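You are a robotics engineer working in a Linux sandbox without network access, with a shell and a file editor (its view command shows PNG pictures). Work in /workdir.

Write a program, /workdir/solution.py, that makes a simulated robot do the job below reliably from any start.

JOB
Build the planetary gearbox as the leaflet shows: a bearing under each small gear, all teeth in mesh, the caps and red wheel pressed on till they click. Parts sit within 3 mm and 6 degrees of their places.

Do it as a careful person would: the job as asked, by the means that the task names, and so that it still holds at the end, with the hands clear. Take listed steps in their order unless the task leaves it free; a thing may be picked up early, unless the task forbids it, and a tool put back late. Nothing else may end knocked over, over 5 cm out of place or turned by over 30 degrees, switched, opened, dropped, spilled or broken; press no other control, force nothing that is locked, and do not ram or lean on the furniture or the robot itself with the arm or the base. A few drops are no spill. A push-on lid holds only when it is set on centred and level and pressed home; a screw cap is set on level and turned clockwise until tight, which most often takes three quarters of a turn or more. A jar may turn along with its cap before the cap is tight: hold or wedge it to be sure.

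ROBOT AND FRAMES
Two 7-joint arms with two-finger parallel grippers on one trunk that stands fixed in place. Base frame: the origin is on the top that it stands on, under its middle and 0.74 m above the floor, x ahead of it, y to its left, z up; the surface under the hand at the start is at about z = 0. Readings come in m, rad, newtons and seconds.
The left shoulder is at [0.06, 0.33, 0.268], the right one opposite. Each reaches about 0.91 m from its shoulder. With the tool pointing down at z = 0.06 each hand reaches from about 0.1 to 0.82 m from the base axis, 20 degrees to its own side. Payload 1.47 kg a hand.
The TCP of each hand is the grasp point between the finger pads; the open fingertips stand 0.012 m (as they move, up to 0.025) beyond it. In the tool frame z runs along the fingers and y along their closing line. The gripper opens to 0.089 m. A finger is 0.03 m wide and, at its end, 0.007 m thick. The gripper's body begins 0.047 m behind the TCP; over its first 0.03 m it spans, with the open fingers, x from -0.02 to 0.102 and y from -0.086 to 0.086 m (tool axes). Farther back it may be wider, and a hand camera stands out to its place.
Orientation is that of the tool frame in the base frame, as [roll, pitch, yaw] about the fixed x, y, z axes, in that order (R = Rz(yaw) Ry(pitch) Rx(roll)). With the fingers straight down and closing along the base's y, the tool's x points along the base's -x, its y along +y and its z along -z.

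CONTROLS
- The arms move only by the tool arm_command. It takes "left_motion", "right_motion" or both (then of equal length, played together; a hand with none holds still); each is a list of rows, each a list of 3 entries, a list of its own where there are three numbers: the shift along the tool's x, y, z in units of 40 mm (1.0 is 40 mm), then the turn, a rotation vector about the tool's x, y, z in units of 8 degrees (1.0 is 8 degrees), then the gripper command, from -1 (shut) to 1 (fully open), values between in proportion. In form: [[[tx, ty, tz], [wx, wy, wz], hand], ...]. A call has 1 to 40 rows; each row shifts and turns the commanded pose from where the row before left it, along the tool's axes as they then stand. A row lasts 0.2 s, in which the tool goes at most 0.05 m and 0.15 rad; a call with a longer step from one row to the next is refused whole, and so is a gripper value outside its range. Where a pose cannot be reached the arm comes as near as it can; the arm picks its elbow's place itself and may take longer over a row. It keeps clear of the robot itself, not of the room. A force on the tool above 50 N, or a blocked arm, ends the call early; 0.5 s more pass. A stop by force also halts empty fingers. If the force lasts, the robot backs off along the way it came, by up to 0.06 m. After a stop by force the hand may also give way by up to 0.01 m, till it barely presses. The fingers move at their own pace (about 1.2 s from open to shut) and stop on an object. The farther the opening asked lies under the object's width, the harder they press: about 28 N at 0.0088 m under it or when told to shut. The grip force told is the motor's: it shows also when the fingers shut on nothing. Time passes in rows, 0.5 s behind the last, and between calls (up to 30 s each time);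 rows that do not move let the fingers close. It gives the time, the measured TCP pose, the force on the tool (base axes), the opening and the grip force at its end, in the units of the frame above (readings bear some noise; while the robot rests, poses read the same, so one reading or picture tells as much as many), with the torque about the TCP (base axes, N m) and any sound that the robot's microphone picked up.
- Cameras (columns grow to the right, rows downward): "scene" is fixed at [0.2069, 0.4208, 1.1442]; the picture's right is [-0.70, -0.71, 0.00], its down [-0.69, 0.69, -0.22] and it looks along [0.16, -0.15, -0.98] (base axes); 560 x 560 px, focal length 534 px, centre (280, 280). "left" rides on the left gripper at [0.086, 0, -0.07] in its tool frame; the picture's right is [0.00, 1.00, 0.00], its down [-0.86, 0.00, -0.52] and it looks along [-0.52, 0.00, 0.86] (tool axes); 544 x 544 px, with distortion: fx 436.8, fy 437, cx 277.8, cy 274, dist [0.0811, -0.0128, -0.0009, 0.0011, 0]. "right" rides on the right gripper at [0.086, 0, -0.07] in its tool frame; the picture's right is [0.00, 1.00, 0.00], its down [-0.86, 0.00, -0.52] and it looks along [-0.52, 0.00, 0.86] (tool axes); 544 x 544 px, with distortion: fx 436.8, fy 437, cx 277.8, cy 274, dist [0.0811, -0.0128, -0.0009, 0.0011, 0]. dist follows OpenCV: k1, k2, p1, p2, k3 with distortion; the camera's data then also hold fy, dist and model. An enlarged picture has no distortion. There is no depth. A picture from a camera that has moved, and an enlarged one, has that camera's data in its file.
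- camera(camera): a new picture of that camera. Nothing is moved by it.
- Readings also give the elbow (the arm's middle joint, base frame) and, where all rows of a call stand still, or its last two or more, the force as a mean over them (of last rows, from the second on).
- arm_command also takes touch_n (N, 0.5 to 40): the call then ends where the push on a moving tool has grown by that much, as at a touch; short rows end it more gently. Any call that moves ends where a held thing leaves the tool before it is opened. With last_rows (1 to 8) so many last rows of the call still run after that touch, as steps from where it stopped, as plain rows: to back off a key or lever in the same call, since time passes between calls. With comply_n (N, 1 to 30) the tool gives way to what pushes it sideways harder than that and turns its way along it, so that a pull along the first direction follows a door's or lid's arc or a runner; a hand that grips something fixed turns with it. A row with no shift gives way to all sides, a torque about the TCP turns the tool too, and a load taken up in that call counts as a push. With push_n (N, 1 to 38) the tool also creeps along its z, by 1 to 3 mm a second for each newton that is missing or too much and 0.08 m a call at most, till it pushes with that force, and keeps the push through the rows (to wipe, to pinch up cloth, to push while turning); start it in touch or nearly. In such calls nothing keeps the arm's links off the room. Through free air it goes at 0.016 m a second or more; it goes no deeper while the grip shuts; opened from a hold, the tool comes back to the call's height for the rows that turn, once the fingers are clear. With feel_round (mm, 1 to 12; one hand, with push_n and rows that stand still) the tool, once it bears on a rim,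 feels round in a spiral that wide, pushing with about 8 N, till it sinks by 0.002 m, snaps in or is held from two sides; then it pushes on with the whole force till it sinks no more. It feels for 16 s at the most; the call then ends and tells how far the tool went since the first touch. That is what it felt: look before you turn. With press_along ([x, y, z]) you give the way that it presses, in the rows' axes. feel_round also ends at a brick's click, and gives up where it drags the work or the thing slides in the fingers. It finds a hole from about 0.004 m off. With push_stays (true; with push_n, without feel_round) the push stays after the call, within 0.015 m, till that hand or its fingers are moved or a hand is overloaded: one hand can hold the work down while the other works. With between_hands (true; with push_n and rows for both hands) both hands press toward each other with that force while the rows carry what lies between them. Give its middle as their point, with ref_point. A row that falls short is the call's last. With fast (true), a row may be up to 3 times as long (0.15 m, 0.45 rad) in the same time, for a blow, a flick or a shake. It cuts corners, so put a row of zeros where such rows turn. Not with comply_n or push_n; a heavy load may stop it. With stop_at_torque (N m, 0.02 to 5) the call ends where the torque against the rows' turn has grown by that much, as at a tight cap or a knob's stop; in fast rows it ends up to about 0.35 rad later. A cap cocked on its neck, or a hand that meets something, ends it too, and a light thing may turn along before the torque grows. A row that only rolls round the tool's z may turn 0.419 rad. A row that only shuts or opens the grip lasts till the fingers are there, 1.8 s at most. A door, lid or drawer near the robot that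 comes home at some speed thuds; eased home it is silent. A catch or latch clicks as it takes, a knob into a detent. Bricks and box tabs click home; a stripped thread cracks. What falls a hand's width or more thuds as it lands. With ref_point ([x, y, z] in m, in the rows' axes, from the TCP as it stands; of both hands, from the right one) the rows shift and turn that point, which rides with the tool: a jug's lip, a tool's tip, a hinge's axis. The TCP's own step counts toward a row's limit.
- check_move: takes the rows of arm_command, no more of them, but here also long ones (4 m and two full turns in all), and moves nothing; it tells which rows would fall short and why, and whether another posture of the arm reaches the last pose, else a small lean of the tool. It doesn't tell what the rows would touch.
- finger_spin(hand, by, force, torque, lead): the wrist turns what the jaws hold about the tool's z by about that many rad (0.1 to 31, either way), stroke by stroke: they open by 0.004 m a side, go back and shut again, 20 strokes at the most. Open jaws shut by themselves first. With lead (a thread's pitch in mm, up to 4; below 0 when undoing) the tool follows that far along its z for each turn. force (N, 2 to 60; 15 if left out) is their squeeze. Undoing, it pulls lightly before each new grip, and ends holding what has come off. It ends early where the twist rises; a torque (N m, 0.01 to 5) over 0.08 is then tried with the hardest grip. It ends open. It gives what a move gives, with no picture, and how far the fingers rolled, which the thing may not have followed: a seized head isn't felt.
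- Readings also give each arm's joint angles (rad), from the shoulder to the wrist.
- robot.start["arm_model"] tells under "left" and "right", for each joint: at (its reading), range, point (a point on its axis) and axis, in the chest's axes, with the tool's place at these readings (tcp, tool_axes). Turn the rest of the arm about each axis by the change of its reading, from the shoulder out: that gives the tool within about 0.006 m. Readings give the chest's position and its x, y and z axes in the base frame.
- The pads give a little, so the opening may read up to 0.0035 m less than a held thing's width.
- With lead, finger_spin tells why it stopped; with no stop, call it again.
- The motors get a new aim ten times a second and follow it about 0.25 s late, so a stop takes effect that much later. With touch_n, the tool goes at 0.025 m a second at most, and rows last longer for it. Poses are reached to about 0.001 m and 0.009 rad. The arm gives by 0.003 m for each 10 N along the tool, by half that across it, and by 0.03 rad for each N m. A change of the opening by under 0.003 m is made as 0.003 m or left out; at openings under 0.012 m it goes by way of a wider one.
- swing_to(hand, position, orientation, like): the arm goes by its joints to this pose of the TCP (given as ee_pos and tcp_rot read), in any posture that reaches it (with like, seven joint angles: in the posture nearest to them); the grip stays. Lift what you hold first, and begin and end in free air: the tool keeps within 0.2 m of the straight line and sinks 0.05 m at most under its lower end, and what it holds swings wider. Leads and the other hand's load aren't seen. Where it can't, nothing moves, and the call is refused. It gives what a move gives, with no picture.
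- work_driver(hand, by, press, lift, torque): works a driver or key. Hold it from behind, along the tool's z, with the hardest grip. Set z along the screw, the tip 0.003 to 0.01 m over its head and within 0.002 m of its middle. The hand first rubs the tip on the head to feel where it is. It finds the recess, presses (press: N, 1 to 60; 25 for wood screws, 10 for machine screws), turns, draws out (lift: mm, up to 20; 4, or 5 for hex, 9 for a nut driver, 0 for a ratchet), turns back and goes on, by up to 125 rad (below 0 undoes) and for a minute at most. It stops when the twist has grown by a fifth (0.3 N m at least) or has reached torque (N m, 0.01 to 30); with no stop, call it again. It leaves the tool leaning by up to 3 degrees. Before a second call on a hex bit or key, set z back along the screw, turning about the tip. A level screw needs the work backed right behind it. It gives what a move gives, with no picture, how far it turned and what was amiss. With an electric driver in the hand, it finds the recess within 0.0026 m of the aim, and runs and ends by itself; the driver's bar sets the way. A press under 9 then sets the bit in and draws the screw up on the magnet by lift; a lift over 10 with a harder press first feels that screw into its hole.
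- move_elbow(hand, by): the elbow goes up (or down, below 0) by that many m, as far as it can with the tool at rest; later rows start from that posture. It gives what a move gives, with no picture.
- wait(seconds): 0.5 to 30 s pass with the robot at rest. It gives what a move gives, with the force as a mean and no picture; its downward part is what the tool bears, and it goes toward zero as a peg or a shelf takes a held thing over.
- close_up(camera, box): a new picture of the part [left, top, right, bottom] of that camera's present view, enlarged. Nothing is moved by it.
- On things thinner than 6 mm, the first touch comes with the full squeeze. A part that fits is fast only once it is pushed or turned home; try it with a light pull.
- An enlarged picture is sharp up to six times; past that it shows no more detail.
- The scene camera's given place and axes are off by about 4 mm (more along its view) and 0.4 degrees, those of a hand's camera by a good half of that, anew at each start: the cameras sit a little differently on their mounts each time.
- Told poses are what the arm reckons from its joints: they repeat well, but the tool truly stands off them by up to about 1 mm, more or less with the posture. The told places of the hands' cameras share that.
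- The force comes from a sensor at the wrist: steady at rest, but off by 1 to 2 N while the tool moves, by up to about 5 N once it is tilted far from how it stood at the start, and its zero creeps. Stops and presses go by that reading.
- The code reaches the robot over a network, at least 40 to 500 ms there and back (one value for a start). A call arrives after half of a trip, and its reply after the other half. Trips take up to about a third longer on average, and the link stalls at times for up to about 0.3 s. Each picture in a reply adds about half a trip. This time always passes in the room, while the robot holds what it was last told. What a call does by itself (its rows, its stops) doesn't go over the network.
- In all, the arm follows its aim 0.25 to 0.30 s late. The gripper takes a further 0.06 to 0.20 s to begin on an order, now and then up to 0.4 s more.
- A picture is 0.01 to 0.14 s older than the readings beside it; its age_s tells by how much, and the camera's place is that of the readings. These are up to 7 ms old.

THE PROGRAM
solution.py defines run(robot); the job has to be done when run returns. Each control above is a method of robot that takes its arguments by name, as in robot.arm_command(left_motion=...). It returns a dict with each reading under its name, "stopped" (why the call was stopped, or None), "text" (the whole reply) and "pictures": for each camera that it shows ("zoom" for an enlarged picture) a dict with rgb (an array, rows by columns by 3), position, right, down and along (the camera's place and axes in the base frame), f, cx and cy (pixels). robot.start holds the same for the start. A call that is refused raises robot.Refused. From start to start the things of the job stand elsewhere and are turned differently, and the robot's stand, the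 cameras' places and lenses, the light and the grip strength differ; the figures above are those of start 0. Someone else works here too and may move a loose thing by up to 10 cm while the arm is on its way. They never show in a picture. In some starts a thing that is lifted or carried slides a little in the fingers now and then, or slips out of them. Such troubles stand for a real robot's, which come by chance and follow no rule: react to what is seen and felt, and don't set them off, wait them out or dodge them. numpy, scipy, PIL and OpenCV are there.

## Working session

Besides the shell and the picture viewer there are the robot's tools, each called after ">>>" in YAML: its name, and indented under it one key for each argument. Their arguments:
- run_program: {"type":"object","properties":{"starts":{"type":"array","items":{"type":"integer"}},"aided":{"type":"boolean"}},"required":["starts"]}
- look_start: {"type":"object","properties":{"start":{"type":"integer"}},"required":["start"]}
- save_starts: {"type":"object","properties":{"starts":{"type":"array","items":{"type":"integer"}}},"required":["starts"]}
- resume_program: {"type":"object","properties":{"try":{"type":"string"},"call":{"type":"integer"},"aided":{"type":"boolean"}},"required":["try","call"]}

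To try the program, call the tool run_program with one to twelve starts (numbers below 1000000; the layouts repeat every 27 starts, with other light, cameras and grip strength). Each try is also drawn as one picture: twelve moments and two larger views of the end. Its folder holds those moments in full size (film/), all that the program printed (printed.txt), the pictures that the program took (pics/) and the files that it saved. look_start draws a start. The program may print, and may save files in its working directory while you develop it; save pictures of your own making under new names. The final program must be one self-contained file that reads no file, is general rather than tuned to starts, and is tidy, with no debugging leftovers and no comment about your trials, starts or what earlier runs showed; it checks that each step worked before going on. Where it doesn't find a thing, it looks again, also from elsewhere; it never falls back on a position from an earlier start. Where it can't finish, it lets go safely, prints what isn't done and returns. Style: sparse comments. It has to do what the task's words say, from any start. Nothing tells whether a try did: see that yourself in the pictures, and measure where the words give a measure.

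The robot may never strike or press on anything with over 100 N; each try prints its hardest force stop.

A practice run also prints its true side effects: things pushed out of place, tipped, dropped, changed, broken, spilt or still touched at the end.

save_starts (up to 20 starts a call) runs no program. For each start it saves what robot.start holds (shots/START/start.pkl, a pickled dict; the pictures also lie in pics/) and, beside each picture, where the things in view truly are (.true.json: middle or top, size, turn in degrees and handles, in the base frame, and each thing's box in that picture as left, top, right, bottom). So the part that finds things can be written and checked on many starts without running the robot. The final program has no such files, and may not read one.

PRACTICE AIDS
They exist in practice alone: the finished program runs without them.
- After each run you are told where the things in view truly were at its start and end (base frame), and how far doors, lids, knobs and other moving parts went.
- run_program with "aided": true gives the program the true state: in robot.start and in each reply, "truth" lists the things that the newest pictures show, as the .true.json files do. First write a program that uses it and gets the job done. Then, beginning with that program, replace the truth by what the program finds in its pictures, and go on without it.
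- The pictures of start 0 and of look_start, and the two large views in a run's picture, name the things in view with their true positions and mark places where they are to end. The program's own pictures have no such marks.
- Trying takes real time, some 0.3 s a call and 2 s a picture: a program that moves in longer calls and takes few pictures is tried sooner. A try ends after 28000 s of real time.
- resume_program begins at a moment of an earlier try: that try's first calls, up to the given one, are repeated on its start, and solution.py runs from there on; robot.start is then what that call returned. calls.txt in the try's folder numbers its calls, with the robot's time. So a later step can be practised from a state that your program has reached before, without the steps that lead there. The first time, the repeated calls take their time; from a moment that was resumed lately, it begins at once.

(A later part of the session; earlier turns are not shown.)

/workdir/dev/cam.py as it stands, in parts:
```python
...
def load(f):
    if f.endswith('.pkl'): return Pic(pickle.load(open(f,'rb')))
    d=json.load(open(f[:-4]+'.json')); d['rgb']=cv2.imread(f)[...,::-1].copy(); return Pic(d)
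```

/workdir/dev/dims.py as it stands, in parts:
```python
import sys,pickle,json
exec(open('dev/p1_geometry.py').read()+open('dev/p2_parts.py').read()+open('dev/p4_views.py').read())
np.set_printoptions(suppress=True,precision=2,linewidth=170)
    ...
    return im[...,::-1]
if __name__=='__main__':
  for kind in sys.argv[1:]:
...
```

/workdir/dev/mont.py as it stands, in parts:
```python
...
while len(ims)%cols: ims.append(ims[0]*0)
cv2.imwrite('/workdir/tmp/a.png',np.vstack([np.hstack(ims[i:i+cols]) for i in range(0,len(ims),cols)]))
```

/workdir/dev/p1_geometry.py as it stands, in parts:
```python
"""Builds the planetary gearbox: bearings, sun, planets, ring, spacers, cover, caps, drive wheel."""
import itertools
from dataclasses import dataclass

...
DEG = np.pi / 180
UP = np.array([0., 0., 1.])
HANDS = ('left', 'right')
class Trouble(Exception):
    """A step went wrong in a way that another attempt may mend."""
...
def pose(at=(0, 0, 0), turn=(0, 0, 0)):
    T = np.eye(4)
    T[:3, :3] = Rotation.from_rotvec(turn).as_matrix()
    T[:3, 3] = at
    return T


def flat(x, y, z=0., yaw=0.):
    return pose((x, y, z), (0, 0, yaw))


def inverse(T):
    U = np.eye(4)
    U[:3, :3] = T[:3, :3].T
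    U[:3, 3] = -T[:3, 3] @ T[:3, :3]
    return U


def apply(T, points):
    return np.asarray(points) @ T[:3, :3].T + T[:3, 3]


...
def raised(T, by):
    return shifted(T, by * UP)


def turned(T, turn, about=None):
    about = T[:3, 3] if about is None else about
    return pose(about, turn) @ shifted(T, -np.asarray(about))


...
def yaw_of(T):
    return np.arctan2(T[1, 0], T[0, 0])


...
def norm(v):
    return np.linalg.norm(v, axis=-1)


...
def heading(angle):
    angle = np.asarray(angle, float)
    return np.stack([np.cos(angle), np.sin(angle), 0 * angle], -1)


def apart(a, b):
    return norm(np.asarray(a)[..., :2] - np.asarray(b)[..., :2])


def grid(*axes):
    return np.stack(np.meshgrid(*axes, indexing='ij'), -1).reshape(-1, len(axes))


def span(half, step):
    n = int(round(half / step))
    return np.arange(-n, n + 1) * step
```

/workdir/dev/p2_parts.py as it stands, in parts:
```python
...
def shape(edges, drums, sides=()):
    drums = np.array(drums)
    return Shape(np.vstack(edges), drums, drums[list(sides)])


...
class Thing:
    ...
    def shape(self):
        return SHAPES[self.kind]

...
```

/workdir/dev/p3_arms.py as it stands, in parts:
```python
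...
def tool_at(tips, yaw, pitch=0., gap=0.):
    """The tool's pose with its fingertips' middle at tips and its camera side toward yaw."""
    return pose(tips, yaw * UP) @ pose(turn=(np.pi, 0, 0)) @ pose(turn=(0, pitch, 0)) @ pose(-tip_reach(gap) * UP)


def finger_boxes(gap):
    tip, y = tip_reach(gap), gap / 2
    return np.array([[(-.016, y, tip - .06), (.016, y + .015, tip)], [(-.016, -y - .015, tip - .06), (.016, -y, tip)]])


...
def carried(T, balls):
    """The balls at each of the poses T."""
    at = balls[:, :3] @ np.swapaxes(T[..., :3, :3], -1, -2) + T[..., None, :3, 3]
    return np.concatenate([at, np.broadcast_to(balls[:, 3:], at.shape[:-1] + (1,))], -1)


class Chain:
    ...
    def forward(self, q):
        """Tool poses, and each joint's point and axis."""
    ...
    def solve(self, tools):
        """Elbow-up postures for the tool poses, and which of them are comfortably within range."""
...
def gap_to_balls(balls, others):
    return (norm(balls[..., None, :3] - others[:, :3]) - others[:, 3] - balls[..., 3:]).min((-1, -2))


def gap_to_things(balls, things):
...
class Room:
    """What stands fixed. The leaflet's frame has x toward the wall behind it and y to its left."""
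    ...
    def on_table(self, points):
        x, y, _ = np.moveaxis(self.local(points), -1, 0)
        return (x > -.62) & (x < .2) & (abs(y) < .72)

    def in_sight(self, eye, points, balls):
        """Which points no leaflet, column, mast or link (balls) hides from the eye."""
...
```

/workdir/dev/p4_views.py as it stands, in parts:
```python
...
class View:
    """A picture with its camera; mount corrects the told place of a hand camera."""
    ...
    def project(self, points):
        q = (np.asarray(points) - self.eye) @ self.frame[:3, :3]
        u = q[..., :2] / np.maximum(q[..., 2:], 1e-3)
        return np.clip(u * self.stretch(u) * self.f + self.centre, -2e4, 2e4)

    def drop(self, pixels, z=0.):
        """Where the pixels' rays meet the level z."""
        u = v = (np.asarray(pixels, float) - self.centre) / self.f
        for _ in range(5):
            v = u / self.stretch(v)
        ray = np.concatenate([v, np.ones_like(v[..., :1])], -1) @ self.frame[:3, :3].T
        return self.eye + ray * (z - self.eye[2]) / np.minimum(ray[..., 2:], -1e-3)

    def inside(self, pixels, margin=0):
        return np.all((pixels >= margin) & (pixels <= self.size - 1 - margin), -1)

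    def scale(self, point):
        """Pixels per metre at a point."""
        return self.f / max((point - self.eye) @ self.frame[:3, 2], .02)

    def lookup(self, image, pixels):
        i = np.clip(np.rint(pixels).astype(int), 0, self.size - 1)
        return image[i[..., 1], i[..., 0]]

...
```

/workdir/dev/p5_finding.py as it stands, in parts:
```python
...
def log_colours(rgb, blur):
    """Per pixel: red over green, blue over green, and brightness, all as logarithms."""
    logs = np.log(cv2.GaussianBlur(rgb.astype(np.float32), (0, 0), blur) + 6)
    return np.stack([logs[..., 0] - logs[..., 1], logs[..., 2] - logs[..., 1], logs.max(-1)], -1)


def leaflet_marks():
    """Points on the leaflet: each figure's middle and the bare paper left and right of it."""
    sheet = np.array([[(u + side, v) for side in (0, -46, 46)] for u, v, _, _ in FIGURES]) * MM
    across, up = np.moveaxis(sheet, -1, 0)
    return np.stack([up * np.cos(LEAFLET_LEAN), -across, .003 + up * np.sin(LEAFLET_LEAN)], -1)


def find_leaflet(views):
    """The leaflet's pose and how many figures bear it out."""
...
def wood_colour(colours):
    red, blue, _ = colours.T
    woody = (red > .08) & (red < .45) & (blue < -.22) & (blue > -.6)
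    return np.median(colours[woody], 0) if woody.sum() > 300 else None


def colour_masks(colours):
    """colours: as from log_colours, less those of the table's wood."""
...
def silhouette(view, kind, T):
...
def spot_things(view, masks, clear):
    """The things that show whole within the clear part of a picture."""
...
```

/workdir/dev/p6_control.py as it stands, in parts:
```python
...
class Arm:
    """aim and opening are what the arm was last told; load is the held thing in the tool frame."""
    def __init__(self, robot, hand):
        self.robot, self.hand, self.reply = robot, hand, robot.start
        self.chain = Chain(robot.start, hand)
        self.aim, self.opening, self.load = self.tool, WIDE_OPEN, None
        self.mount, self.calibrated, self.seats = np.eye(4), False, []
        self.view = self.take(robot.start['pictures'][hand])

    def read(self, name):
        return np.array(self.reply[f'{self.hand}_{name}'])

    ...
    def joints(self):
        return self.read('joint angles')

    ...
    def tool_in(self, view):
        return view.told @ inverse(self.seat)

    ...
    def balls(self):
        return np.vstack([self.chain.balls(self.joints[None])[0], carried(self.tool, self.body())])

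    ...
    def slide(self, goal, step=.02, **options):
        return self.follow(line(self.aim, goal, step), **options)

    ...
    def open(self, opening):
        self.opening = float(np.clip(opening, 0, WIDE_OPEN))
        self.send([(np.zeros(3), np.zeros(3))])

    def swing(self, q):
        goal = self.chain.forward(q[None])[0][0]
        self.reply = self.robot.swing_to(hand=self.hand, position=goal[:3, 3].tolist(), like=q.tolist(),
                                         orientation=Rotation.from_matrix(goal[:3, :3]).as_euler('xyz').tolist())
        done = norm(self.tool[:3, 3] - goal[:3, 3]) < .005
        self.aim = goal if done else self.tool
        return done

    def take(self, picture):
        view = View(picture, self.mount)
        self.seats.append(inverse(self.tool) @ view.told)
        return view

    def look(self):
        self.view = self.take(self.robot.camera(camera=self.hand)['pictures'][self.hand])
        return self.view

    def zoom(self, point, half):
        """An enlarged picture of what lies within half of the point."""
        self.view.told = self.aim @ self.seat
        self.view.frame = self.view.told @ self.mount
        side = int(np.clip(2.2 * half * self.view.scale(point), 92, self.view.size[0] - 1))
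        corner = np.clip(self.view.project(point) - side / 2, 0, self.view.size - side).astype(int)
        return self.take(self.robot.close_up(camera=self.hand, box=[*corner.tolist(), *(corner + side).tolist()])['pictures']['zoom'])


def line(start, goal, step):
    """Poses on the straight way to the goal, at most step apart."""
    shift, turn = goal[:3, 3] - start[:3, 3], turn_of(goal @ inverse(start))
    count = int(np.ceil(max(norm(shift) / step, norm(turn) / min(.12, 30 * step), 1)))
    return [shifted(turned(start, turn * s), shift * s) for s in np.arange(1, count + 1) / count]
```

```bash
cd /workdir; python - <<'EOF'
s=open('dev/p6_control.py').read()
old=s[s.index("    def look(self):"):s.index("def line(")]
new='''    def look(self):
        return self.take(self.robot.camera(camera=self.hand)['pictures'][self.hand])

    def sight(self, tool):
        """The camera as it would stand with the tool at that pose."""
        view = copy.copy(self.lens)
        view.frame = tool @ self.seat @ self.mount
        return view

    def zoom(self, point, half):
        """An enlarged picture of what lies within half of the point."""
        view = self.sight(self.aim)
        side = int(np.clip(2.2 * half * view.scale(point), 92, view.size[0] - 1))
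        corner = np.clip(view.project(point) - side / 2, 0, view.size - side).astype(int)
        reply = self.robot.close_up(camera=self.hand, box=[*corner.tolist(), *(corner + side).tolist()])
        return self.take(reply['pictures']['zoom'])

    def screens(self, view):
        """What of the hand and its load can hide things in the view."""
        tool = self.tool_in(view)
        held = [(tool @ self.load.pose, self.load.shape.drums)] if self.load else []
        return [(tool, finger_boxes(self.gap))] + held


'''
s=s.replace(old,new).replace("self.view = self.take(robot.start['pictures'][hand])","self.lens = self.take(robot.start['pictures'][hand])")
s=s.replace("return np.vstack([self.chain.balls(self.joints[None])[0], carried(self.tool, self.body())])","return np.vstack([self.chain.balls(self.joints[None])[0], carried(self.tool, self.body())])")
open('dev/p6_control.py','w').write(s)
s=open('dev/p1_geometry.py').read()
s=s.replace("import itertools\n","import copy\nimport itertools\n")
open('dev/p1_geometry.py','w').write(s)
EOF
cat > dev/p7_table.py <<'EOF'


# ---------------------------------------------------------------- knowing the table and moving over it

CELL = .02
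SAFE_HEIGHT = .062


class Table:
    """What is known to lie on the table, and the arms' ways between it."""

    def __init__(self, robot):
        self.robot = robot
        self.arms = [Arm(robot, hand) for hand in HANDS]
        self.loose, self.built, self.base = [], [], None
        self.wood, self.outlooks = {}, None
        self.room = Room(self.place_leaflet(), {arm.hand: arm.chain for arm in self.arms})
        rows, columns = np.arange(-.64, .22, CELL), span(.74, CELL)
        self.layout = len(rows), len(columns)
        self.cells = apply(self.room.leaflet, grid(rows, columns, [0]))
        self.bare = np.zeros(len(self.cells), bool)
        self.unseen = np.tile(self.room.on_table(self.cells), (2, 1))

    def place_leaflet(self):
        """The leaflet leans before the wall, so it tells where the table and the wall are."""
        views = [View(picture) for picture in self.robot.start['pictures'].values()]
        for arm in 3 * self.arms:
            leaflet, support = find_leaflet(views)
            if support > 5.5:
                break
            arm.slide(turned(arm.aim, -np.sign(arm.joints[6] * arm.chain.signs[6]) * -.8 * UP))
            views.append(arm.look())
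        return leaflet

    def other(self, arm):
        return self.arms[arm is self.arms[0]]

    def things(self, but=None):
        return [t for t in [self.base, *self.built, *self.loose] if t is not None and t is not but]

    def move_base(self, T):
        change = T @ inverse(self.base.pose)
        for thing in [self.base, *self.built]:
            thing.pose = change @ thing.pose

    # ------------------------------------------------------------ ways

    def gaps(self, arm, q, body, things):
        """For each posture the gaps to the room and to the things, and the height of the hand's lowest point."""
        gripper, links = carried(arm.chain.forward(q)[0], body), arm.chain.balls(q)
        return (self.room.gap(arm.hand, links, gripper), gap_to_things(gripper, things),
                (gripper[..., 2] - gripper[..., 3]).min(1))

    def swept(self, arm, q):
        gripper = carried(arm.chain.forward(q)[0], arm.body()[::3] + (0, 0, 0, .01))
        return np.concatenate([arm.chain.balls(q), gripper], 1)

    def route(self, arm, goal, avoid=None):
        """The postures to swing through on the way to the goal posture."""
        here, chain = arm.joints, arm.chain
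        ends = chain.forward(np.array([here, goal]))[0]
        ways = [[]]
        for height in (.06, .16):
            (first, last), fine = chain.solve([raised(T, height) for T in ends])
            ways += [way for way, ok in (([first], fine[0]), ([last], fine[1]), ([first, last], fine.all())) if ok]
        for radius, height in ((.36, .26), (.27, .2), (.5, .22), (.3, .4)):
            tucked = chain.solve([tool_at(chain.shoulder * (1, 1, 0) + (radius, 0, height), 0)])[0][0]
            first, middle, last = (np.r_[q[0], tucked[1:6], q[6]] for q in (here, (here + goal) / 2, goal))
            ways += [[middle], [first, last], [first, np.r_[last[:6], first[6]], last], [first, np.r_[first[:6], last[6]], last]]
        best, things, body = (-1, None), self.things(), arm.body()
        for way in ways:
            q = between([here, *way, goal], .07)
            room, near, low = self.gaps(arm, q, body, things)
            gap = np.min([room, near + .005, low - SAFE_HEIGHT + .02], 0)
            if avoid is not None:
                gap = np.minimum(gap, gap_to_balls(self.swept(arm, q), avoid) - .01)
            margin = min(gap.min() - min(gap[0], gap[-1], .02), 0)
            best = max(best, (margin, way), key=lambda b: b[0])
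            if margin > -.002:
                break
        if best[0] < -.012:
            raise Trouble('no free way')
        return [here, *best[1], goal]

    def go(self, arm, way):
        for a, b in zip(way, way[1:]):
            count = int(abs(b - a)[0] / 1.1) + 1
            for q in np.linspace(a, b, count + 1)[1:]:
                try:
                    arrived = arm.swing(q)
                except self.robot.Refused as why:
                    raise Trouble(f'the {arm.hand} arm cannot go there: {why}')
                if not arrived:
                    raise Trouble(f'the {arm.hand} arm was stopped on its way')

    def park(self, arm, swept):
        """Takes the arm to a place that is clear of the swept balls."""
        tools = [tool_at(arm.chain.shoulder * (1, 1, 0) + radius * heading(a) + height * UP, a + turn)
                 for a in span(160, 10) * DEG for radius, height in ((.26, .24), (.36, .24)) for turn in (-1.5, 0, 1.5)]
        q, fine = arm.chain.solve(tools)
        q = q[fine]
        room = self.gaps(arm, q, arm.body(), [])[0]
        away = np.array([gap_to_balls(balls[None], swept)[0] for balls in self.swept(arm, q)])
        score = np.minimum(np.minimum(room / .08, away / .2), 1) - .04 * abs(q - arm.joints)[:, [0, 6]] @ (1, .3)
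        for i in np.argsort(-score)[:8]:
            try:
                return self.go(arm, self.route(arm, q[i], self.other(arm).balls()))
            except Trouble:
                continue
        raise Trouble(f'the {arm.hand} arm cannot make way')

    def travel(self, arm, tool):
        """Takes the hand to a pose in free air, with the other arm out of its way."""
        (goal,), (fine,) = arm.chain.solve([tool])
        if not fine:
            raise Trouble('out of reach')
        way, other = self.route(arm, goal), self.other(arm)
        swept = self.swept(arm, between(way, .15)).reshape(-1, 4)
        if gap_to_balls(other.balls()[None], swept)[0] < .09:
            self.park(other, swept)
        self.go(arm, way)

    # ------------------------------------------------------------ looking about

    def clear_part(self, arm, view):
        """The pixels that show the table top or what stands on it."""
        coarse = view.size // 6
        points = view.drop((grid(np.arange(coarse[0]), np.arange(coarse[1])) + .5) * view.size / coarse)
        balls = np.vstack([carried(arm.tool, arm.body()[::2]), self.other(arm).balls()]) + (0, 0, 0, .004)
        balls = balls[norm(balls[:, :3] - view.eye) > .06]
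        clear = self.room.on_table(points) & (norm(points - view.eye) < .7)
        clear[clear] = self.room.in_sight(view.eye, points[clear], balls)
        return cv2.resize(clear.reshape(coarse).T.astype(np.uint8), view.size, interpolation=cv2.INTER_NEAREST) > 0

    def covered(self, visible):
        """The cells on which a small thing, and a large one, would show whole."""
        visible = visible.reshape(self.layout).astype(np.uint8)
        discs = (cv2.getStructuringElement(cv2.MORPH_ELLIPSE, (size, size)) for size in (3, 9))
        return np.array([cv2.erode(visible, disc).ravel() > 0 for disc in discs])

    def observe(self, arm):
        """Takes a wide picture and brings what is known of the table up to date."""
        view = arm.look()
        clear, colours = self.clear_part(arm, view), log_colours(view.rgb, 1)
        wood = wood_colour(colours[clear])
        if wood is not None:
            self.wood[arm.hand] = wood
        masks = colour_masks(colours - self.wood.get(arm.hand, (.25, -.35, 5.2)))
        pixels = view.project(self.cells)
        visible = view.inside(pixels) & view.lookup(clear, pixels)
        self.unseen &= ~self.covered(visible)
        self.bare[visible] = view.lookup(cv2.blur(masks['wood'].astype(np.float32), (9, 9)), pixels[visible]) > .9
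        for thing in list(self.loose):
            outline = silhouette(view, thing.kind, thing.pose) > 0
            if outline.any() and view.inside(view.project(thing.middle)) and (masks['wood'] & clear)[outline].mean() > .75:
                self.loose.remove(thing)
        for thing in self.built:
            drawn = cv2.dilate(silhouette(view, thing.kind, thing.pose), np.ones((9, 9), np.uint8))
            masks[KINDS[thing.kind].colour] &= drawn == 0
        for thing in spot_things(view, masks, clear):
            self.note(thing)
        return view

    def note(self, thing):
        if thing.kind == 'base':
            self.base = self.base or thing
            return
        if self.base and abs(apply(inverse(self.base.pose), thing.middle)[:2]).max() < .075:
            return
        twins = [t for t in self.loose if t.kind == thing.kind and apart(t.middle, thing.middle) < t.shape.radius + .01]
        if not twins:
            self.loose.append(thing)
        elif thing.doubt < 1.5 * twins[0].doubt:
            twins[0].pose, twins[0].doubt = thing.pose, thing.doubt

    def plan_outlooks(self):
        """Poses to look over the table from, with the cells that each would cover."""
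        found = []
        for arm in self.arms:
            tools = [tool_at(arm.chain.shoulder * (1, 1, 0) + radius * heading(a) + height * UP, a + turn, pitch * DEG)
                     for a in span(150, 15) * DEG for radius, height in ((.24, .26), (.38, .3), (.52, .3), (.63, .24))
                     for turn, pitch in ((0, 20), (1.5, 0), (-1.5, 0), (2.6, 0), (-2.6, 0))]
            q, fine = arm.chain.solve(tools)
            fine &= self.gaps(arm, q, arm.body(), [])[0] > .05
            for tool in itertools.compress(tools, fine):
                view = arm.sight(tool)
                pixels = view.project(self.cells)
                visible = view.inside(pixels) & (pixels[:, 1] < .68 * view.size[1]) & self.room.on_table(self.cells)
                visible[visible] = self.room.in_sight(view.eye, self.cells[visible], POLE[:0])
                found.append((arm, tool, self.covered(visible)))
        return found

    def missing(self, wanted):
        known = [t.kind for t in self.things() if t not in self.built]
        return [kind for kind, count in wanted.items() if known.count(kind) < count]

    def search(self, wanted, near=None):
        """Looks over the table till as many loose things of each kind are known as wanted."""
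        if self.outlooks is None:
            self.outlooks = self.plan_outlooks()
        outlooks = list(self.outlooks)
        centre = apply(self.room.leaflet, (-.2, 0, 0)) if near is None else near
        worth = 1 / (1 + (apart(self.cells, centre) / (.5 if near is None else .12)) ** 4) + .002
        for fresh in range(2):
            if fresh or near is not None:
                self.unseen[:] = self.room.on_table(self.cells)
            while self.missing(wanted):
                sizes = sorted({int(SHAPES[kind].radius > .05) for kind in self.missing(wanted)})
                gains = np.array([(cover & self.unseen)[sizes].sum(0) @ worth for _, _, cover in outlooks])
                if not gains.any():
                    break
                effort = [1 + .3 * apart(tool[:3, 3], arm.aim[:3, 3]) for arm, tool, _ in outlooks]
                arm, tool, _ = outlooks.pop(np.argmax(gains / effort))
                try:
                    self.travel(arm, tool)
                except Trouble:
                    continue
                self.observe(arm)
        return not self.missing(wanted)


def between(postures, step):
    legs = [np.linspace(a, b, int(abs((b - a) * [1, 1, 1, 1, .4, .4, .25]).max() / step) + 2) for a, b in zip(postures, postures[1:])]
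    return np.vstack(legs)
EOF
cat > dev/build.sh <<'EOF'
#!/bin/bash
# build.sh [extra file]: final program, or with a dev-only tail
cd /workdir; cat dev/p[0-9]_*.py "$@" > solution.py; python -m py_compile solution.py && wc -l solution.py
EOF
chmod +x dev/build.sh
cat > dev/e_survey.py <<'EOF'


import time, pickle
def run(robot):
    t0 = time.time()
    table = Table(robot)
    truth = {}
    obs = Table.observe
    def observe(self, arm):
        t = time.time()
        v = obs(self, arm)
        print('observe', arm.hand, arm.aim[:3, 3].round(2), len(self.things()), 'cpu', round(time.time() - t, 1), 'wall', round(time.time() - t0), 'clock', arm.reply['clock'], self.wood[arm.hand].round(2))
        return v
    Table.observe = observe
    cam = robot.camera
    log = []
    class R:
        def __getattr__(s, k): return getattr(robot, k)
        def camera(s, **k):
            r = cam(**k)
            log.append((k, r, {a.hand: a.reply for a in table.arms}))
            for t in r.get('truth', []):
                truth[t['name'], tuple(np.round(t['centre'], 3))] = t
            return r
    for a in table.arms: a.robot = R()
    ok = table.search({k: v.count for k, v in KINDS.items()})
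    print('ok', ok, table.missing({k: v.count for k, v in KINDS.items()}))
    for t in table.things():
        d = [(round(norm(t.middle - c) * 1e3, 1), n) for n, c in truth]
        print(t.kind, t.middle.round(3), round(t.doubt * 1e3, 2), min(d) if d else '')
    pickle.dump((robot.start, log), open('log.pkl', 'wb'))
EOF
dev/build.sh dev/e_survey.py
cat > tmp/fake.py <<'EOF'
import pickle,sys,time
exec(open('/workdir/solution.py').read())
class Fake:
    class Refused(Exception): pass
    def __init__(s,n): s.start=pickle.load(open(f'/workdir/shots/{n}/start.pkl','rb'))
EOF
cat > tmp/t1.py <<'EOF'
exec(open('tmp/fake.py').read())
t=time.time(); T=Table(Fake(0)); print(time.time()-t)
o=T.plan_outlooks(); print(len(o),time.time()-t)
print([c.sum(1) for _,_,c in o[:10]])
for a in T.arms:
    print(a.joints, T.gaps(a,a.joints[None],a.body(),[]))
    for _,tool,_ in [x for x in o if x[0] is a][::20]:
        q,f=a.chain.solve([tool]); t=time.time()
        try: w=T.route(a,q[0]); print(q.round(2),f,len(w),round(time.time()-t,2))
        except Trouble as e: print(q,e)
EOF
python tmp/t1.py
```

```text
1150 solution.py
3.5541818141937256
417 4.57499885559082
[array([171,  49]), array([106,   4]), array([292, 106]), array([169,  36]), array([214,  68]), array([177,  52]), array([111,   3]), array([286, 105]), array([103,  10]), array([203,  57])]
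[-0.976 -0.349  0.471  2.246  0.166  1.211  2.555] (array([0.17405523]), array([1.]), array([0.25227595]))
[[ 2.62 -1.27  0.    2.82  0.    1.24  0.  ]] [ True] 4 0.1
[[ 2.36 -1.27  0.    2.82  0.    1.24  0.  ]] [ True] 3 0.08
[[ 1.31 -0.15  0.    2.05  0.    0.89  0.  ]] [ True] 2 0.03
[[ 0.79 -1.27  0.    2.82  0.    1.24  0.  ]] [ True] 2 0.03
[[ 0.52 -0.65  0.    2.45  0.    0.99  0.  ]] [ True] 2 0.03
[[ 0.26 -0.15  0.    2.05  0.    0.89  0.  ]] [ True] 2 0.03
[[ 0.   -0.15  0.    2.05  0.    0.89  0.  ]] [ True] 2 0.03
[[-0.26 -0.15  0.    2.05  0.    0.89  0.  ]] [ True] 2 0.03
[[-0.52 -0.15  0.    2.05  0.    0.89  0.  ]] [ True] 2 0.03
[[-0.79  0.14  0.    1.59  0.    1.41  1.5 ]] [ True] 2 0.03
[[-1.05  0.58  0.    1.14  0.    1.42  1.5 ]] [ True] 2 0.03
[[-1.31  0.58  0.    1.14  0.    1.42 -1.5 ]] [ True] 2 0.03
[[-1.57  0.58  0.    1.14  0.    1.42  2.6 ]] [ True] 2 0.03
[[-1.83  0.58  0.    1.14  0.    1.42  2.6 ]] [ True] 2 0.03
[[-2.09  0.58  0.    1.14  0.    1.42  2.6 ]] [ True] 2 0.03
[[-2.36  0.58  0.    1.14  0.    1.42  2.6 ]] [ True] 2 0.03
[[-2.62  0.58  0.    1.14  0.    1.42  2.6 ]] [ True] 2 0.03
[ 0.791  0.124  0.098  1.548 -0.012  1.47  -2.253] (array([0.12068519]), array([1.]), array([0.33585104]))
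[[-2.61882333e+00 -1.27437886e+00  0.00000000e+00  2.82282377e+00
   2.67694216e-04  1.24390377e+00 -4.85736463e-04]] no free way
[[-2.35702394e+00 -1.27437886e+00  0.00000000e+00  2.82282377e+00
   2.67694216e-04  1.24390377e+00 -4.85736463e-04]] no free way
[[0.52 0.14 0.   1.59 0.   1.41 2.6 ]] [ True] 2 0.03
[[0.79 0.58 0.   1.14 0.   1.42 2.6 ]] [ True] 2 0.03
[[ 1.31  0.14  0.    1.59  0.    1.41 -1.5 ]] [ True] 2 0.02
```

>>> run_program:
  starts: [0,3,8]
  aided: true

```text
start 0: the program ran to its end; ended at 267 s after 117 calls; force stops 0; side effects: none; picture: runs/008_start0/film.png
truly, at the start (base frame, m): gearbox base middle [0.341, 0.208, 0.03], turned 139.0 degrees; ball bearing middle [0.598, 0.351, 0.016], turned -103.0 degrees; ball bearing middle [0.589, 0.312, 0.016], turned -103.0 degrees; ball bearing middle [0.58, 0.273, 0.016], turned -103.0 degrees; ball bearing middle [0.572, 0.234, 0.016], turned -103.0 degrees; sun gear middle [0.556, 0.444, 0.025], turned -54.0 degrees; planet gear middle [0.812, 0.462, 0.013], turned -166.0 degrees; planet gear middle [0.734, 0.298, 0.013], turned -172.0 degrees; planet gear middle [0.584, 0.506, 0.013], turned -40.0 degrees; ring gear middle [0.375, 0.464, 0.008], turned 51.0 degrees; spacer middle [0.16, 0.136, 0.015], turned 133.0 degrees; spacer middle [0.327, -0.065, 0.015], turned 97.0 degrees; spacer middle [0.225, -0.088, 0.015], turned 154.0 degrees; spacer middle [0.412, -0.22, 0.015], turned 121.0 degrees; cover frame middle [0.243, 0.062, 0.014], turned -131.0 degrees; locking cap middle [0.091, 0.057, 0.008], turned 145.0 degrees
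truly, at the end (base frame, m): gearbox base middle [0.341, 0.208, 0.03], turned 139.0 degrees; ball bearing middle [0.598, 0.351, 0.016], turned -103.0 degrees; ball bearing middle [0.589, 0.312, 0.016], turned -103.0 degrees; ball bearing middle [0.58, 0.273, 0.016], turned -103.0 degrees; ball bearing middle [0.572, 0.234, 0.016], turned -103.0 degrees; sun gear middle [0.556, 0.444, 0.025], turned -54.0 degrees; planet gear middle [0.812, 0.462, 0.013], turned -166.0 degrees; planet gear middle [0.734, 0.298, 0.013], turned -172.0 degrees; planet gear middle [0.584, 0.506, 0.013], turned -40.0 degrees; ring gear middle [0.375, 0.464, 0.008], turned 51.0 degrees; spacer middle [0.16, 0.136, 0.015], turned 133.0 degrees; spacer middle [0.327, -0.065, 0.015], turned 97.0 degrees; spacer middle [0.225, -0.088, 0.015], turned 154.0 degrees; spacer middle [0.412, -0.22, 0.015], turned 121.0 degrees; cover frame middle [0.243, 0.062, 0.014], turned -131.0 degrees; locking cap middle [0.199, 0.291, 0.008], turned -155.0 degrees
0.32] 19 cpu 0.8 wall 167 clock 175.4 [ 0.28 -0.45  5.07]
observe left [0.51 0.78 0.26] 19 cpu 0.7 wall 179 clock 188.9 [ 0.26 -0.39  5.23]
observe left [0.23 0.5  0.28] 19 cpu 0.8 wall 182 clock 192.0 [ 0.25 -0.36  5.26]
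observe left [0.29 0.39 0.28] 19 cpu 0.8 wall 184 clock 194.8 [ 0.25 -0.35  5.35]
observe left [0.67 0.49 0.26] 19 cpu 0.9 wall 187 clock 197.9 [ 0.25 -0.36  5.34]
observe left [-0.06  0.54  0.28] 19 cpu 1.0 wall 193 clock 204.3 [ 0.28 -0.32  4.95]
observe left [-0.11  0.5   0.28] 19 cpu 0.7 wall 195 clock 206.1 [ 0.28 -0.34  4.9 ]
observe left [-0.15  0.45  0.28] 19 cpu 0.7 wall 196 clock 207.8 [ 0.28 -0.43  5.15]
observe right [ 0.33 -0.06  0.32] 19 cpu 1.0 wall 210 clock 224.8 [ 0.27 -0.38  5.28]
observe left [0.67 0.49 0.26] 19 cpu 1.0 wall 216 clock 230.8 [ 0.27 -0.44  5.22]
observe left [0.61 0.65 0.26] 19 cpu 0.8 wall 218 clock 233.5 [ 0.27 -0.43  5.25]
observe left [0.37 0.88 0.26] 19 cpu 0.8 wall 223 clock 237.5 [ 0.27 -0.44  5.33]
observe right [0.32 0.12 0.32] 19 cpu 1.2 wall 231 clock 243.8 [ 0.26 -0.37  5.28]
observe left [0.56 0.46 0.32] 19 cpu 0.9 wall 234 clock 247.5 [ 0.27 -0.44  5.18]
observe left [0.25 0.   0.32] 20 cpu 1.0 wall 257 clock 266.8 [ 0.28 -0.45  5.05]
ok True []
base [0.344 0.206 0.029] 1.2 (np.float64(3.7), 'gearbox base')
planet [0.586 0.507 0.012] 1.45 (np.float64(2.3), 'planet gear')
cap [0.197 0.293 0.008] 1.27 (np.float64(2.9), 'locking cap')
cap [0.436 0.067 0.008] 1.23 (np.float64(0.6), 'locking cap')
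sun [0.558 0.445 0.025] 1.23 (np.float64(2.5), 'sun gear')
bearing [0.601 0.353 0.015] 1.08 (np.float64(3.7), 'ball bearing')
cover [0.243 0.058 0.012] 1.52 (np.float64(4.8), 'cover frame')
wheel [ 0.175 -0.043  0.009] 1.02 (np.float64(68.0), 'spacer')
spacer [ 0.227 -0.089  0.014] 2.23 (np.float64(2.2), 'spacer')
spacer [0.161 0.134 0.015] 2.75 (np.float64(2.2), 'spacer')
planet [0.737 0.3   0.012] 1.64 (np.float64(3.9), 'planet gear')
planet [0.814 0.465 0.012] 1.69 (np.float64(3.5), 'planet gear')
bearing [0.575 0.234 0.015] 0.74 (np.float64(3.0), 'ball bearing')
bearing [0.583 0.273 0.015] 0.72 (np.float64(3.5), 'ball bearing')
bearing [0.592 0.312 0.015] 0.74 (np.float64(3.1), 'ball bearing')
cap [0.092 0.055 0.008] 1.47 (np.float64(2.6), 'locking cap')
cap [ 0.199 -0.263  0.008] 2.63 (np.float64(177.1), 'spacer')
ring [0.372 0.462 0.008] 1.57 (np.float64(3.1), 'ring gear')
spacer [ 0.414 -0.218  0.015] 1.75 (np.float64(2.3), 'spacer')
spacer [ 0.328 -0.066  0.014] 2.1 (np.float64(1.5), 'spacer')

start 3: the program ran to its end; ended at 49 s after 22 calls; force stops 0; side effects: none; picture: runs/008_start3/film.png
truly, at the start (base frame, m): gearbox base middle [0.287, 0.134, 0.03], turned -84.0 degrees; ball bearing middle [0.348, 0.417, 0.016], turned -64.0 degrees; ball bearing middle [0.365, 0.381, 0.016], turned -64.0 degrees; ball bearing middle [0.383, 0.345, 0.016], turned -64.0 degrees; ball bearing middle [0.4, 0.309, 0.016], turned -64.0 degrees; sun gear middle [0.245, 0.423, 0.025], turned 23.0 degrees; planet gear middle [0.261, 0.335, 0.013], turned 49.0 degrees; planet gear middle [0.161, 0.243, 0.013], turned -80.0 degrees; planet gear middle [0.208, 0.593, 0.013], turned -44.0 degrees; ring gear middle [0.118, 0.481, 0.008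], turned -89.0 degrees; spacer middle [0.41, 0.054, 0.015], turned -61.0 degrees; spacer middle [0.22, -0.289, 0.015], turned -114.0 degrees; spacer middle [0.254, -0.236, 0.015], turned -53.0 degrees; cover frame middle [0.156, -0.112, 0.01], turned 174.0 degrees; locking cap middle [0.459, -0.088, 0.008], turned 64.0 degrees; locking cap middle [0.117, 0.076, 0.008], turned 165.0 degrees
truly, at the end (base frame, m): gearbox base middle [0.287, 0.134, 0.03], turned -84.0 degrees; ball bearing middle [0.348, 0.417, 0.016], turned -64.0 degrees; ball bearing middle [0.365, 0.381, 0.016], turned -64.0 degrees; ball bearing middle [0.383, 0.345, 0.016], turned -64.0 degrees; ball bearing middle [0.4, 0.309, 0.016], turned -64.0 degrees; sun gear middle [0.245, 0.423, 0.025], turned 23.0 degrees; planet gear middle [0.261, 0.335, 0.013], turned 49.0 degrees; planet gear middle [0.161, 0.243, 0.013], turned -80.0 degrees; planet gear middle [0.208, 0.593, 0.013], turned -44.0 degrees; ring gear middle [0.118, 0.481, 0.008], turned -89.0 degrees; spacer middle [0.41, 0.054, 0.015], turned -61.0 degrees; spacer middle [0.22, -0.289, 0.015], turned -114.0 degrees; spacer middle [0.254, -0.236, 0.015], turned -53.0 degrees; cover frame middle [0.156, -0.112, 0.01], turned 174.0 degrees; locking cap middle [0.459, -0.088, 0.008], turned 64.0 degrees; locking cap middle [0.117, 0.076, 0.008], turned 165.0 degrees
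observe right [0.43 0.04 0.32] 8 cpu 1.5 wall 14 clock 9.5 [ 0.2  -0.27  5.24]
observe left [0.43 0.43 0.32] 14 cpu 1.1 wall 20 clock 15.6 [ 0.2  -0.28  5.33]
observe right [ 0.39 -0.14  0.32] 18 cpu 1.0 wall 24 clock 20.6 [ 0.23 -0.36  5.14]
observe left [0.25 0.   0.32] 19 cpu 1.0 wall 31 clock 28.9 [ 0.2  -0.29  5.19]
observe left [-0.    0.56  0.28] 20 cpu 1.0 wall 37 clock 35.7 [ 0.21 -0.3   5.37]
observe right [ 0.56 -0.2   0.32] 20 cpu 1.0 wall 40 clock 39.3 [ 0.23 -0.37  5.08]
observe left [0.43 0.7  0.32] 20 cpu 0.8 wall 43 clock 42.0 [ 0.21 -0.32  5.31]
observe right [ 0.29 -0.39  0.28] 20 cpu 1.3 wall 47 clock 45.5 [ 0.23 -0.34  5.16]
observe left [0.44 0.33 0.32] 22 cpu 1.1 wall 50 clock 48.6 [ 0.21 -0.31  5.19]
ok True []
base [0.282 0.14  0.029] 1.17 (np.float64(7.5), 'gearbox base')
cap [ 0.396 -0.025  0.008] 1.47 (np.float64(80.8), 'spacer')
cap [0.457 0.043 0.008] 1.95 (np.float64(49.0), 'spacer')
cap [0.114 0.074 0.008] 2.13 (np.float64(3.4), 'locking cap')
planet [0.259 0.336 0.012] 1.35 (np.float64(2.1), 'planet gear')
planet [0.152 0.251 0.012] 2.22 (np.float64(12.0), 'planet gear')
bearing [0.552 0.123 0.015] 2.89 (np.float64(158.5), 'spacer')
wheel [0.44  0.132 0.009] 1.09 (np.float64(83.8), 'spacer')
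planet [0.211 0.595 0.012] 1.48 (np.float64(3.3), 'planet gear')
sun [0.245 0.425 0.025] 1.63 (np.float64(1.7), 'sun gear')
bearing [0.52  0.389 0.015] 1.27 (np.float64(144.0), 'ball bearing')
bearing [0.385 0.344 0.015] 0.93 (np.float64(2.8), 'ball bearing')
bearing [0.365 0.382 0.015] 1.2 (np.float64(1.2), 'ball bearing')
bearing [0.347 0.418 0.015] 1.43 (np.float64(1.4), 'ball bearing')
spacer [ 0.253 -0.239  0.014] 1.66 (np.float64(3.0), 'spacer')
spacer [ 0.219 -0.292  0.015] 1.76 (np.float64(3.2), 'spacer')
spacer [ 0.318 -0.246  0.015] 1.55 (np.float64(5.9), 'spacer')
cap [ 0.461 -0.09   0.008] 1.26 (np.float64(3.0), 'locking cap')
cover [ 0.155 -0.114  0.012] 1.62 (np.float64(3.3), 'cover frame')
ring [0.12  0.483 0.008] 1.15 (np.float64(2.8), 'ring gear')
spacer [0.414 0.052 0.015] 1.79 (np.float64(4.2), 'spacer')
bearing [0.403 0.307 0.015] 0.96 (np.float64(3.4), 'ball bearing')

start 8: the program ran to its end; ended at 57 s after 22 calls; force stops 0; side effects: none; picture: runs/008_start8/film.png
truly, at the start (base frame, m): gearbox base middle [0.565, 0.111, 0.03], turned 10.0 degrees; ball bearing middle [0.727, -0.144, 0.016], turned 176.0 degrees; ball bearing middle [0.687, -0.141, 0.016], turned 176.0 degrees; ball bearing middle [0.647, -0.138, 0.016], turned 176.0 degrees; ball bearing middle [0.607, -0.135, 0.016], turned 176.0 degrees; sun gear middle [0.746, -0.06, 0.025], turned 49.0 degrees; planet gear middle [0.76, 0.203, 0.013], turned 98.0 degrees; planet gear middle [0.647, 0.24, 0.013], turned 151.0 degrees; planet gear middle [0.873, -0.262, 0.013], turned -18.0 degrees; ring gear middle [0.771, 0.055, 0.008], turned 178.0 degrees; spacer middle [0.15, -0.16, 0.015], turned 116.0 degrees; spacer middle [0.43, 0.104,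 0.015], turned -71.0 degrees; spacer middle [0.393, 0.165, 0.015], turned -39.0 degrees; spacer middle [0.33, -0.097, 0.015], turned -93.0 degrees; cover frame middle [0.323, 0.008, 0.014], turned 171.0 degrees; locking cap middle [0.359, -0.133, 0.008], turned -88.0 degrees
truly, at the end (base frame, m): gearbox base middle [0.565, 0.111, 0.03], turned 10.0 degrees; ball bearing middle [0.727, -0.144, 0.016], turned 176.0 degrees; ball bearing middle [0.687, -0.141, 0.016], turned 176.0 degrees; ball bearing middle [0.647, -0.138, 0.016], turned 176.0 degrees; ball bearing middle [0.607, -0.135, 0.016], turned 176.0 degrees; sun gear middle [0.746, -0.06, 0.025], turned 49.0 degrees; planet gear middle [0.76, 0.203, 0.013], turned 98.0 degrees; planet gear middle [0.647, 0.24, 0.013], turned 151.0 degrees; planet gear middle [0.873, -0.262, 0.013], turned -18.0 degrees; ring gear middle [0.771, 0.055, 0.008], turned 178.0 degrees; spacer middle [0.15, -0.16, 0.015], turned 116.0 degrees; spacer middle [0.43, 0.104, 0.015], turned -71.0 degrees; spacer middle [0.393, 0.165, 0.015], turned -39.0 degrees; spacer middle [0.33, -0.097, 0.015], turned -93.0 degrees; cover frame middle [0.323, 0.008, 0.014], turned 171.0 degrees; locking cap middle [0.359, -0.133, 0.008], turned -88.0 degrees
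observe left [0.39 0.14 0.32] 6 cpu 1.3 wall 14 clock 10.8 [ 0.22 -0.38  5.44]
observe left [0.56 0.2  0.32] 9 cpu 1.1 wall 21 clock 18.5 [ 0.18 -0.29  5.54]
observe left [0.25 0.   0.32] 11 cpu 1.1 wall 28 clock 27.4 [ 0.23 -0.4   5.34]
observe left [0.3  0.33 0.28] 14 cpu 0.9 wall 31 clock 30.4 [ 0.22 -0.39  5.44]
observe right [ 0.67 -0.17  0.26] 19 cpu 1.2 wall 36 clock 36.7 [ 0.27 -0.34  5.47]
observe left [ 0.19 -0.17  0.32] 19 cpu 1.0 wall 45 clock 47.2 [ 0.23 -0.4   5.36]
observe left [0.06 0.09 0.28] 19 cpu 0.9 wall 50 clock 51.8 [ 0.22 -0.38  5.34]
observe right [ 0.67 -0.17  0.26] 20 cpu 1.1 wall 54 clock 56.5 [ 0.31 -0.43  5.43]
ok True []
base [0.564 0.106 0.029] 1.12 (np.float64(4.8), 'gearbox base')
cap [ 0.452 -0.025  0.008] 2.17 (np.float64(96.0), 'locking cap')
cap [ 0.355 -0.133  0.008] 1.43 (np.float64(4.3), 'locking cap')
cap [ 0.409 -0.117  0.008] 3.35 (np.float64(6.1), 'locking cap')
spacer [ 0.325 -0.1    0.015] 2.74 (np.float64(6.1), 'spacer')
cover [0.32  0.001 0.012] 2.05 (np.float64(8.3), 'cover frame')
ring [0.766 0.052 0.008] 2.02 (np.float64(5.9), 'ring gear')
planet [0.651 0.237 0.012] 1.91 (np.float64(5.0), 'planet gear')
planet [0.765 0.2   0.012] 2.05 (np.float64(5.5), 'planet gear')
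spacer [ 0.145 -0.158  0.015] 1.96 (np.float64(5.0), 'spacer')
wheel [ 0.172 -0.009  0.009] 1.3 (np.float64(152.1), 'cover frame')
cap [0.212 0.202 0.008] 1.82 (np.float64(4.2), 'locking cap')
spacer [0.39  0.161 0.015] 2.15 (np.float64(5.0), 'spacer')
spacer [0.426 0.101 0.015] 2.18 (np.float64(5.1), 'spacer')
bearing [ 0.605 -0.133  0.015] 0.75 (np.float64(2.6), 'ball bearing')
bearing [ 0.645 -0.136  0.015] 0.74 (np.float64(2.3), 'ball bearing')
bearing [ 0.686 -0.14   0.015] 0.75 (np.float64(1.9), 'ball bearing')
bearing [ 0.726 -0.143  0.015] 0.75 (np.float64(1.7), 'ball bearing')
sun [ 0.746 -0.063  0.025] 1.69 (np.float64(3.3), 'sun gear')
planet [ 0.873 -0.263  0.012] 1.19 (np.float64(0.9), 'planet gear')
```

```bash
cd /workdir; cat > dev/replay.py <<'EOF'
"""replay.py run [indices]: redo the survey's pictures offline, draw masks and finds."""
import pickle,sys,time
exec(open('/workdir/solution.py').read())
class Fake:
    class Refused(Exception): pass
    def camera(s,**k): return s.next
def replay(run, show=(), verbose=True):
    start,log=pickle.load(open(f'/workdir/runs/{run}/log.pkl','rb'))
    r=Fake(); r.start=start; T=Table(r); ims=[]
    for i,(k,rep,replies) in enumerate(log):
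        for a in T.arms: a.reply=replies[a.hand]; a.aim=a.tool
        arm=T.arms[HANDS.index(k['camera'])]; r.next=rep
        v=T.observe(arm)
        if i in show:
            clear=T.clear_part(arm,v); m=colour_masks(log_colours(v.rgb,1)-T.wood[arm.hand])
            im=v.rgb.copy(); im[~clear]=im[~clear]//2+np.uint8([0,0,70])
            for t in T.things():
                p=v.project(t.middle).astype(int); cv2.putText(im,t.kind,tuple(p+8),0,.4,(255,0,255),1)
            cv2.putText(im,str(i),(5,20),0,.7,(255,255,255),2)
            lab=np.zeros_like(im)
            for n,c in dict(wood=(90,70,40),grey=(128,128,128),white=(255,255,255),black=(255,0,255),blue=(0,0,255),yellow=(255,255,0),orange=(255,128,0),green=(0,255,0),red=(255,0,0)).items(): lab[m[n]]=c
            ims.append(np.vstack([im,lab]))
    if ims: cv2.imwrite('/workdir/tmp/a.png',np.hstack(ims)[...,::-1])
    return T,log
if __name__=='__main__':
    T,log=replay(sys.argv[1],[int(i) for i in sys.argv[2:]])
    print(T.room.leaflet[:2,3],yaw_of(T.room.leaflet))
    print(find_leaflet([View(p) for p in T.robot.start['pictures'].values()]+[View(r['pictures'][k['camera']]) for k,r,_ in log[:8]]))
EOF
python dev/replay.py 008_start3 0 1 2; python -c "
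import pickle;print(pickle.load(open('dev/leaf.pkl','rb'))[3])"
```

```text
[0.572 0.175] 0.1047197551196598
(array([[ 0.9945219 , -0.10452846,  0.        ,  0.572     ],
       [ 0.10452846,  0.9945219 ,  0.        ,  0.175     ],
       [ 0.        ,  0.        ,  1.        ,  0.        ],
       [ 0.        ,  0.        ,  0.        ,  1.        ]]), np.float64(9.255588536817722))
(np.float64(0.517369983774844), np.float64(0.23302167755329609), np.float64(0.13962634015954636))
```

View /workdir/tmp/a.png

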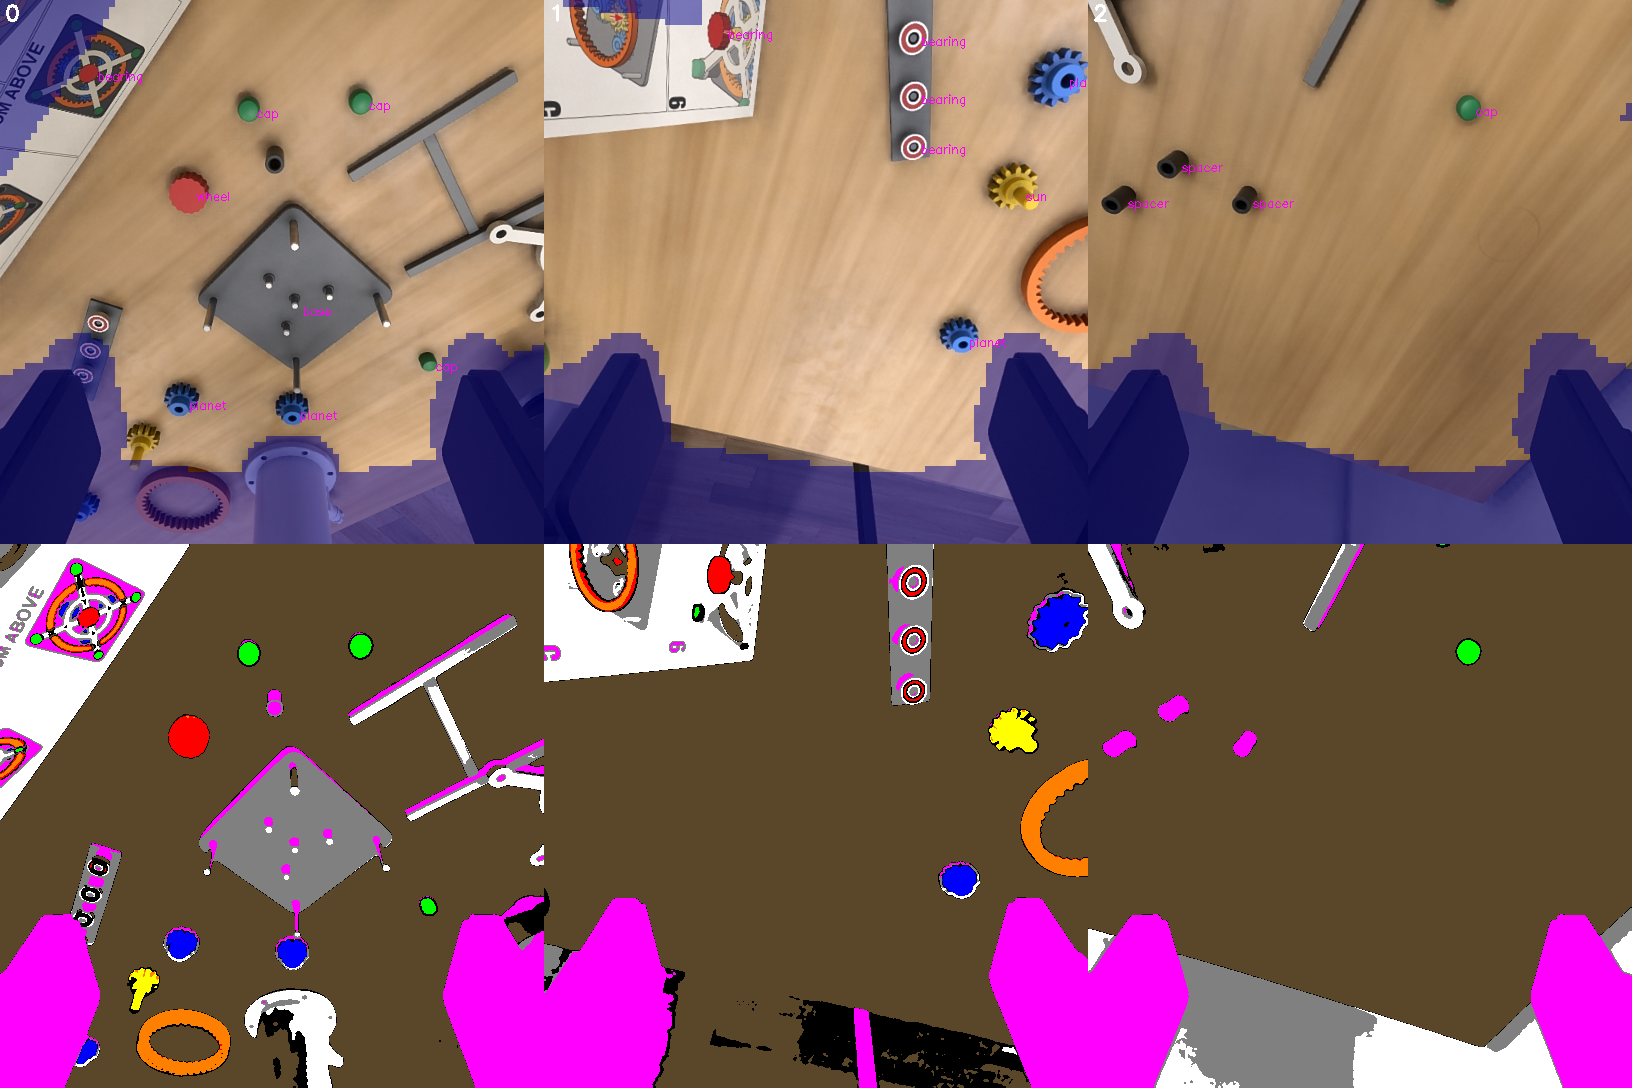

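```bash
cd /workdir; cat > tmp/t_leaf2.py <<'EOF'
exec(open('tmp/fake.py').read())
leaf=pickle.load(open('dev/leaf.pkl','rb'))
s=int(sys.argv[1]); d=Fake(s).start
views=[View(p) for p in d['pictures'].values()]
L,sup=find_leaflet(views); print(L[:2,3],yaw_of(L),sup,leaf[s])
ims=[]
for v in views:
    im=v.rgb.copy()
    for T,c in ((L,(255,0,0)),(flat(leaf[s][0],leaf[s][1],0,leaf[s][2]),(0,0,255))):
        for p in v.project(apply(T,leaflet_marks()[:,0])): cv2.circle(im,tuple(p.astype(int)),3,c,-1)
        cs=np.array([(u*.5,y,u*.866) for u,y in ((0,-.21),(0,.21),(.297,.21),(.297,-.21))])
        cv2.polylines(im,[v.project(apply(T,cs)).astype(np.int32)],True,c,1)
    ims.append(cv2.resize(im,(560,560)))
cv2.imwrite('tmp/a.png',np.hstack(ims)[...,::-1])
EOF
python tmp/t_leaf2.py 3
```

```text
[0.572 0.175] 0.1047197551196598 9.255588536817722 (np.float64(0.517369983774844), np.float64(0.23302167755329609), np.float64(0.13962634015954636))
```

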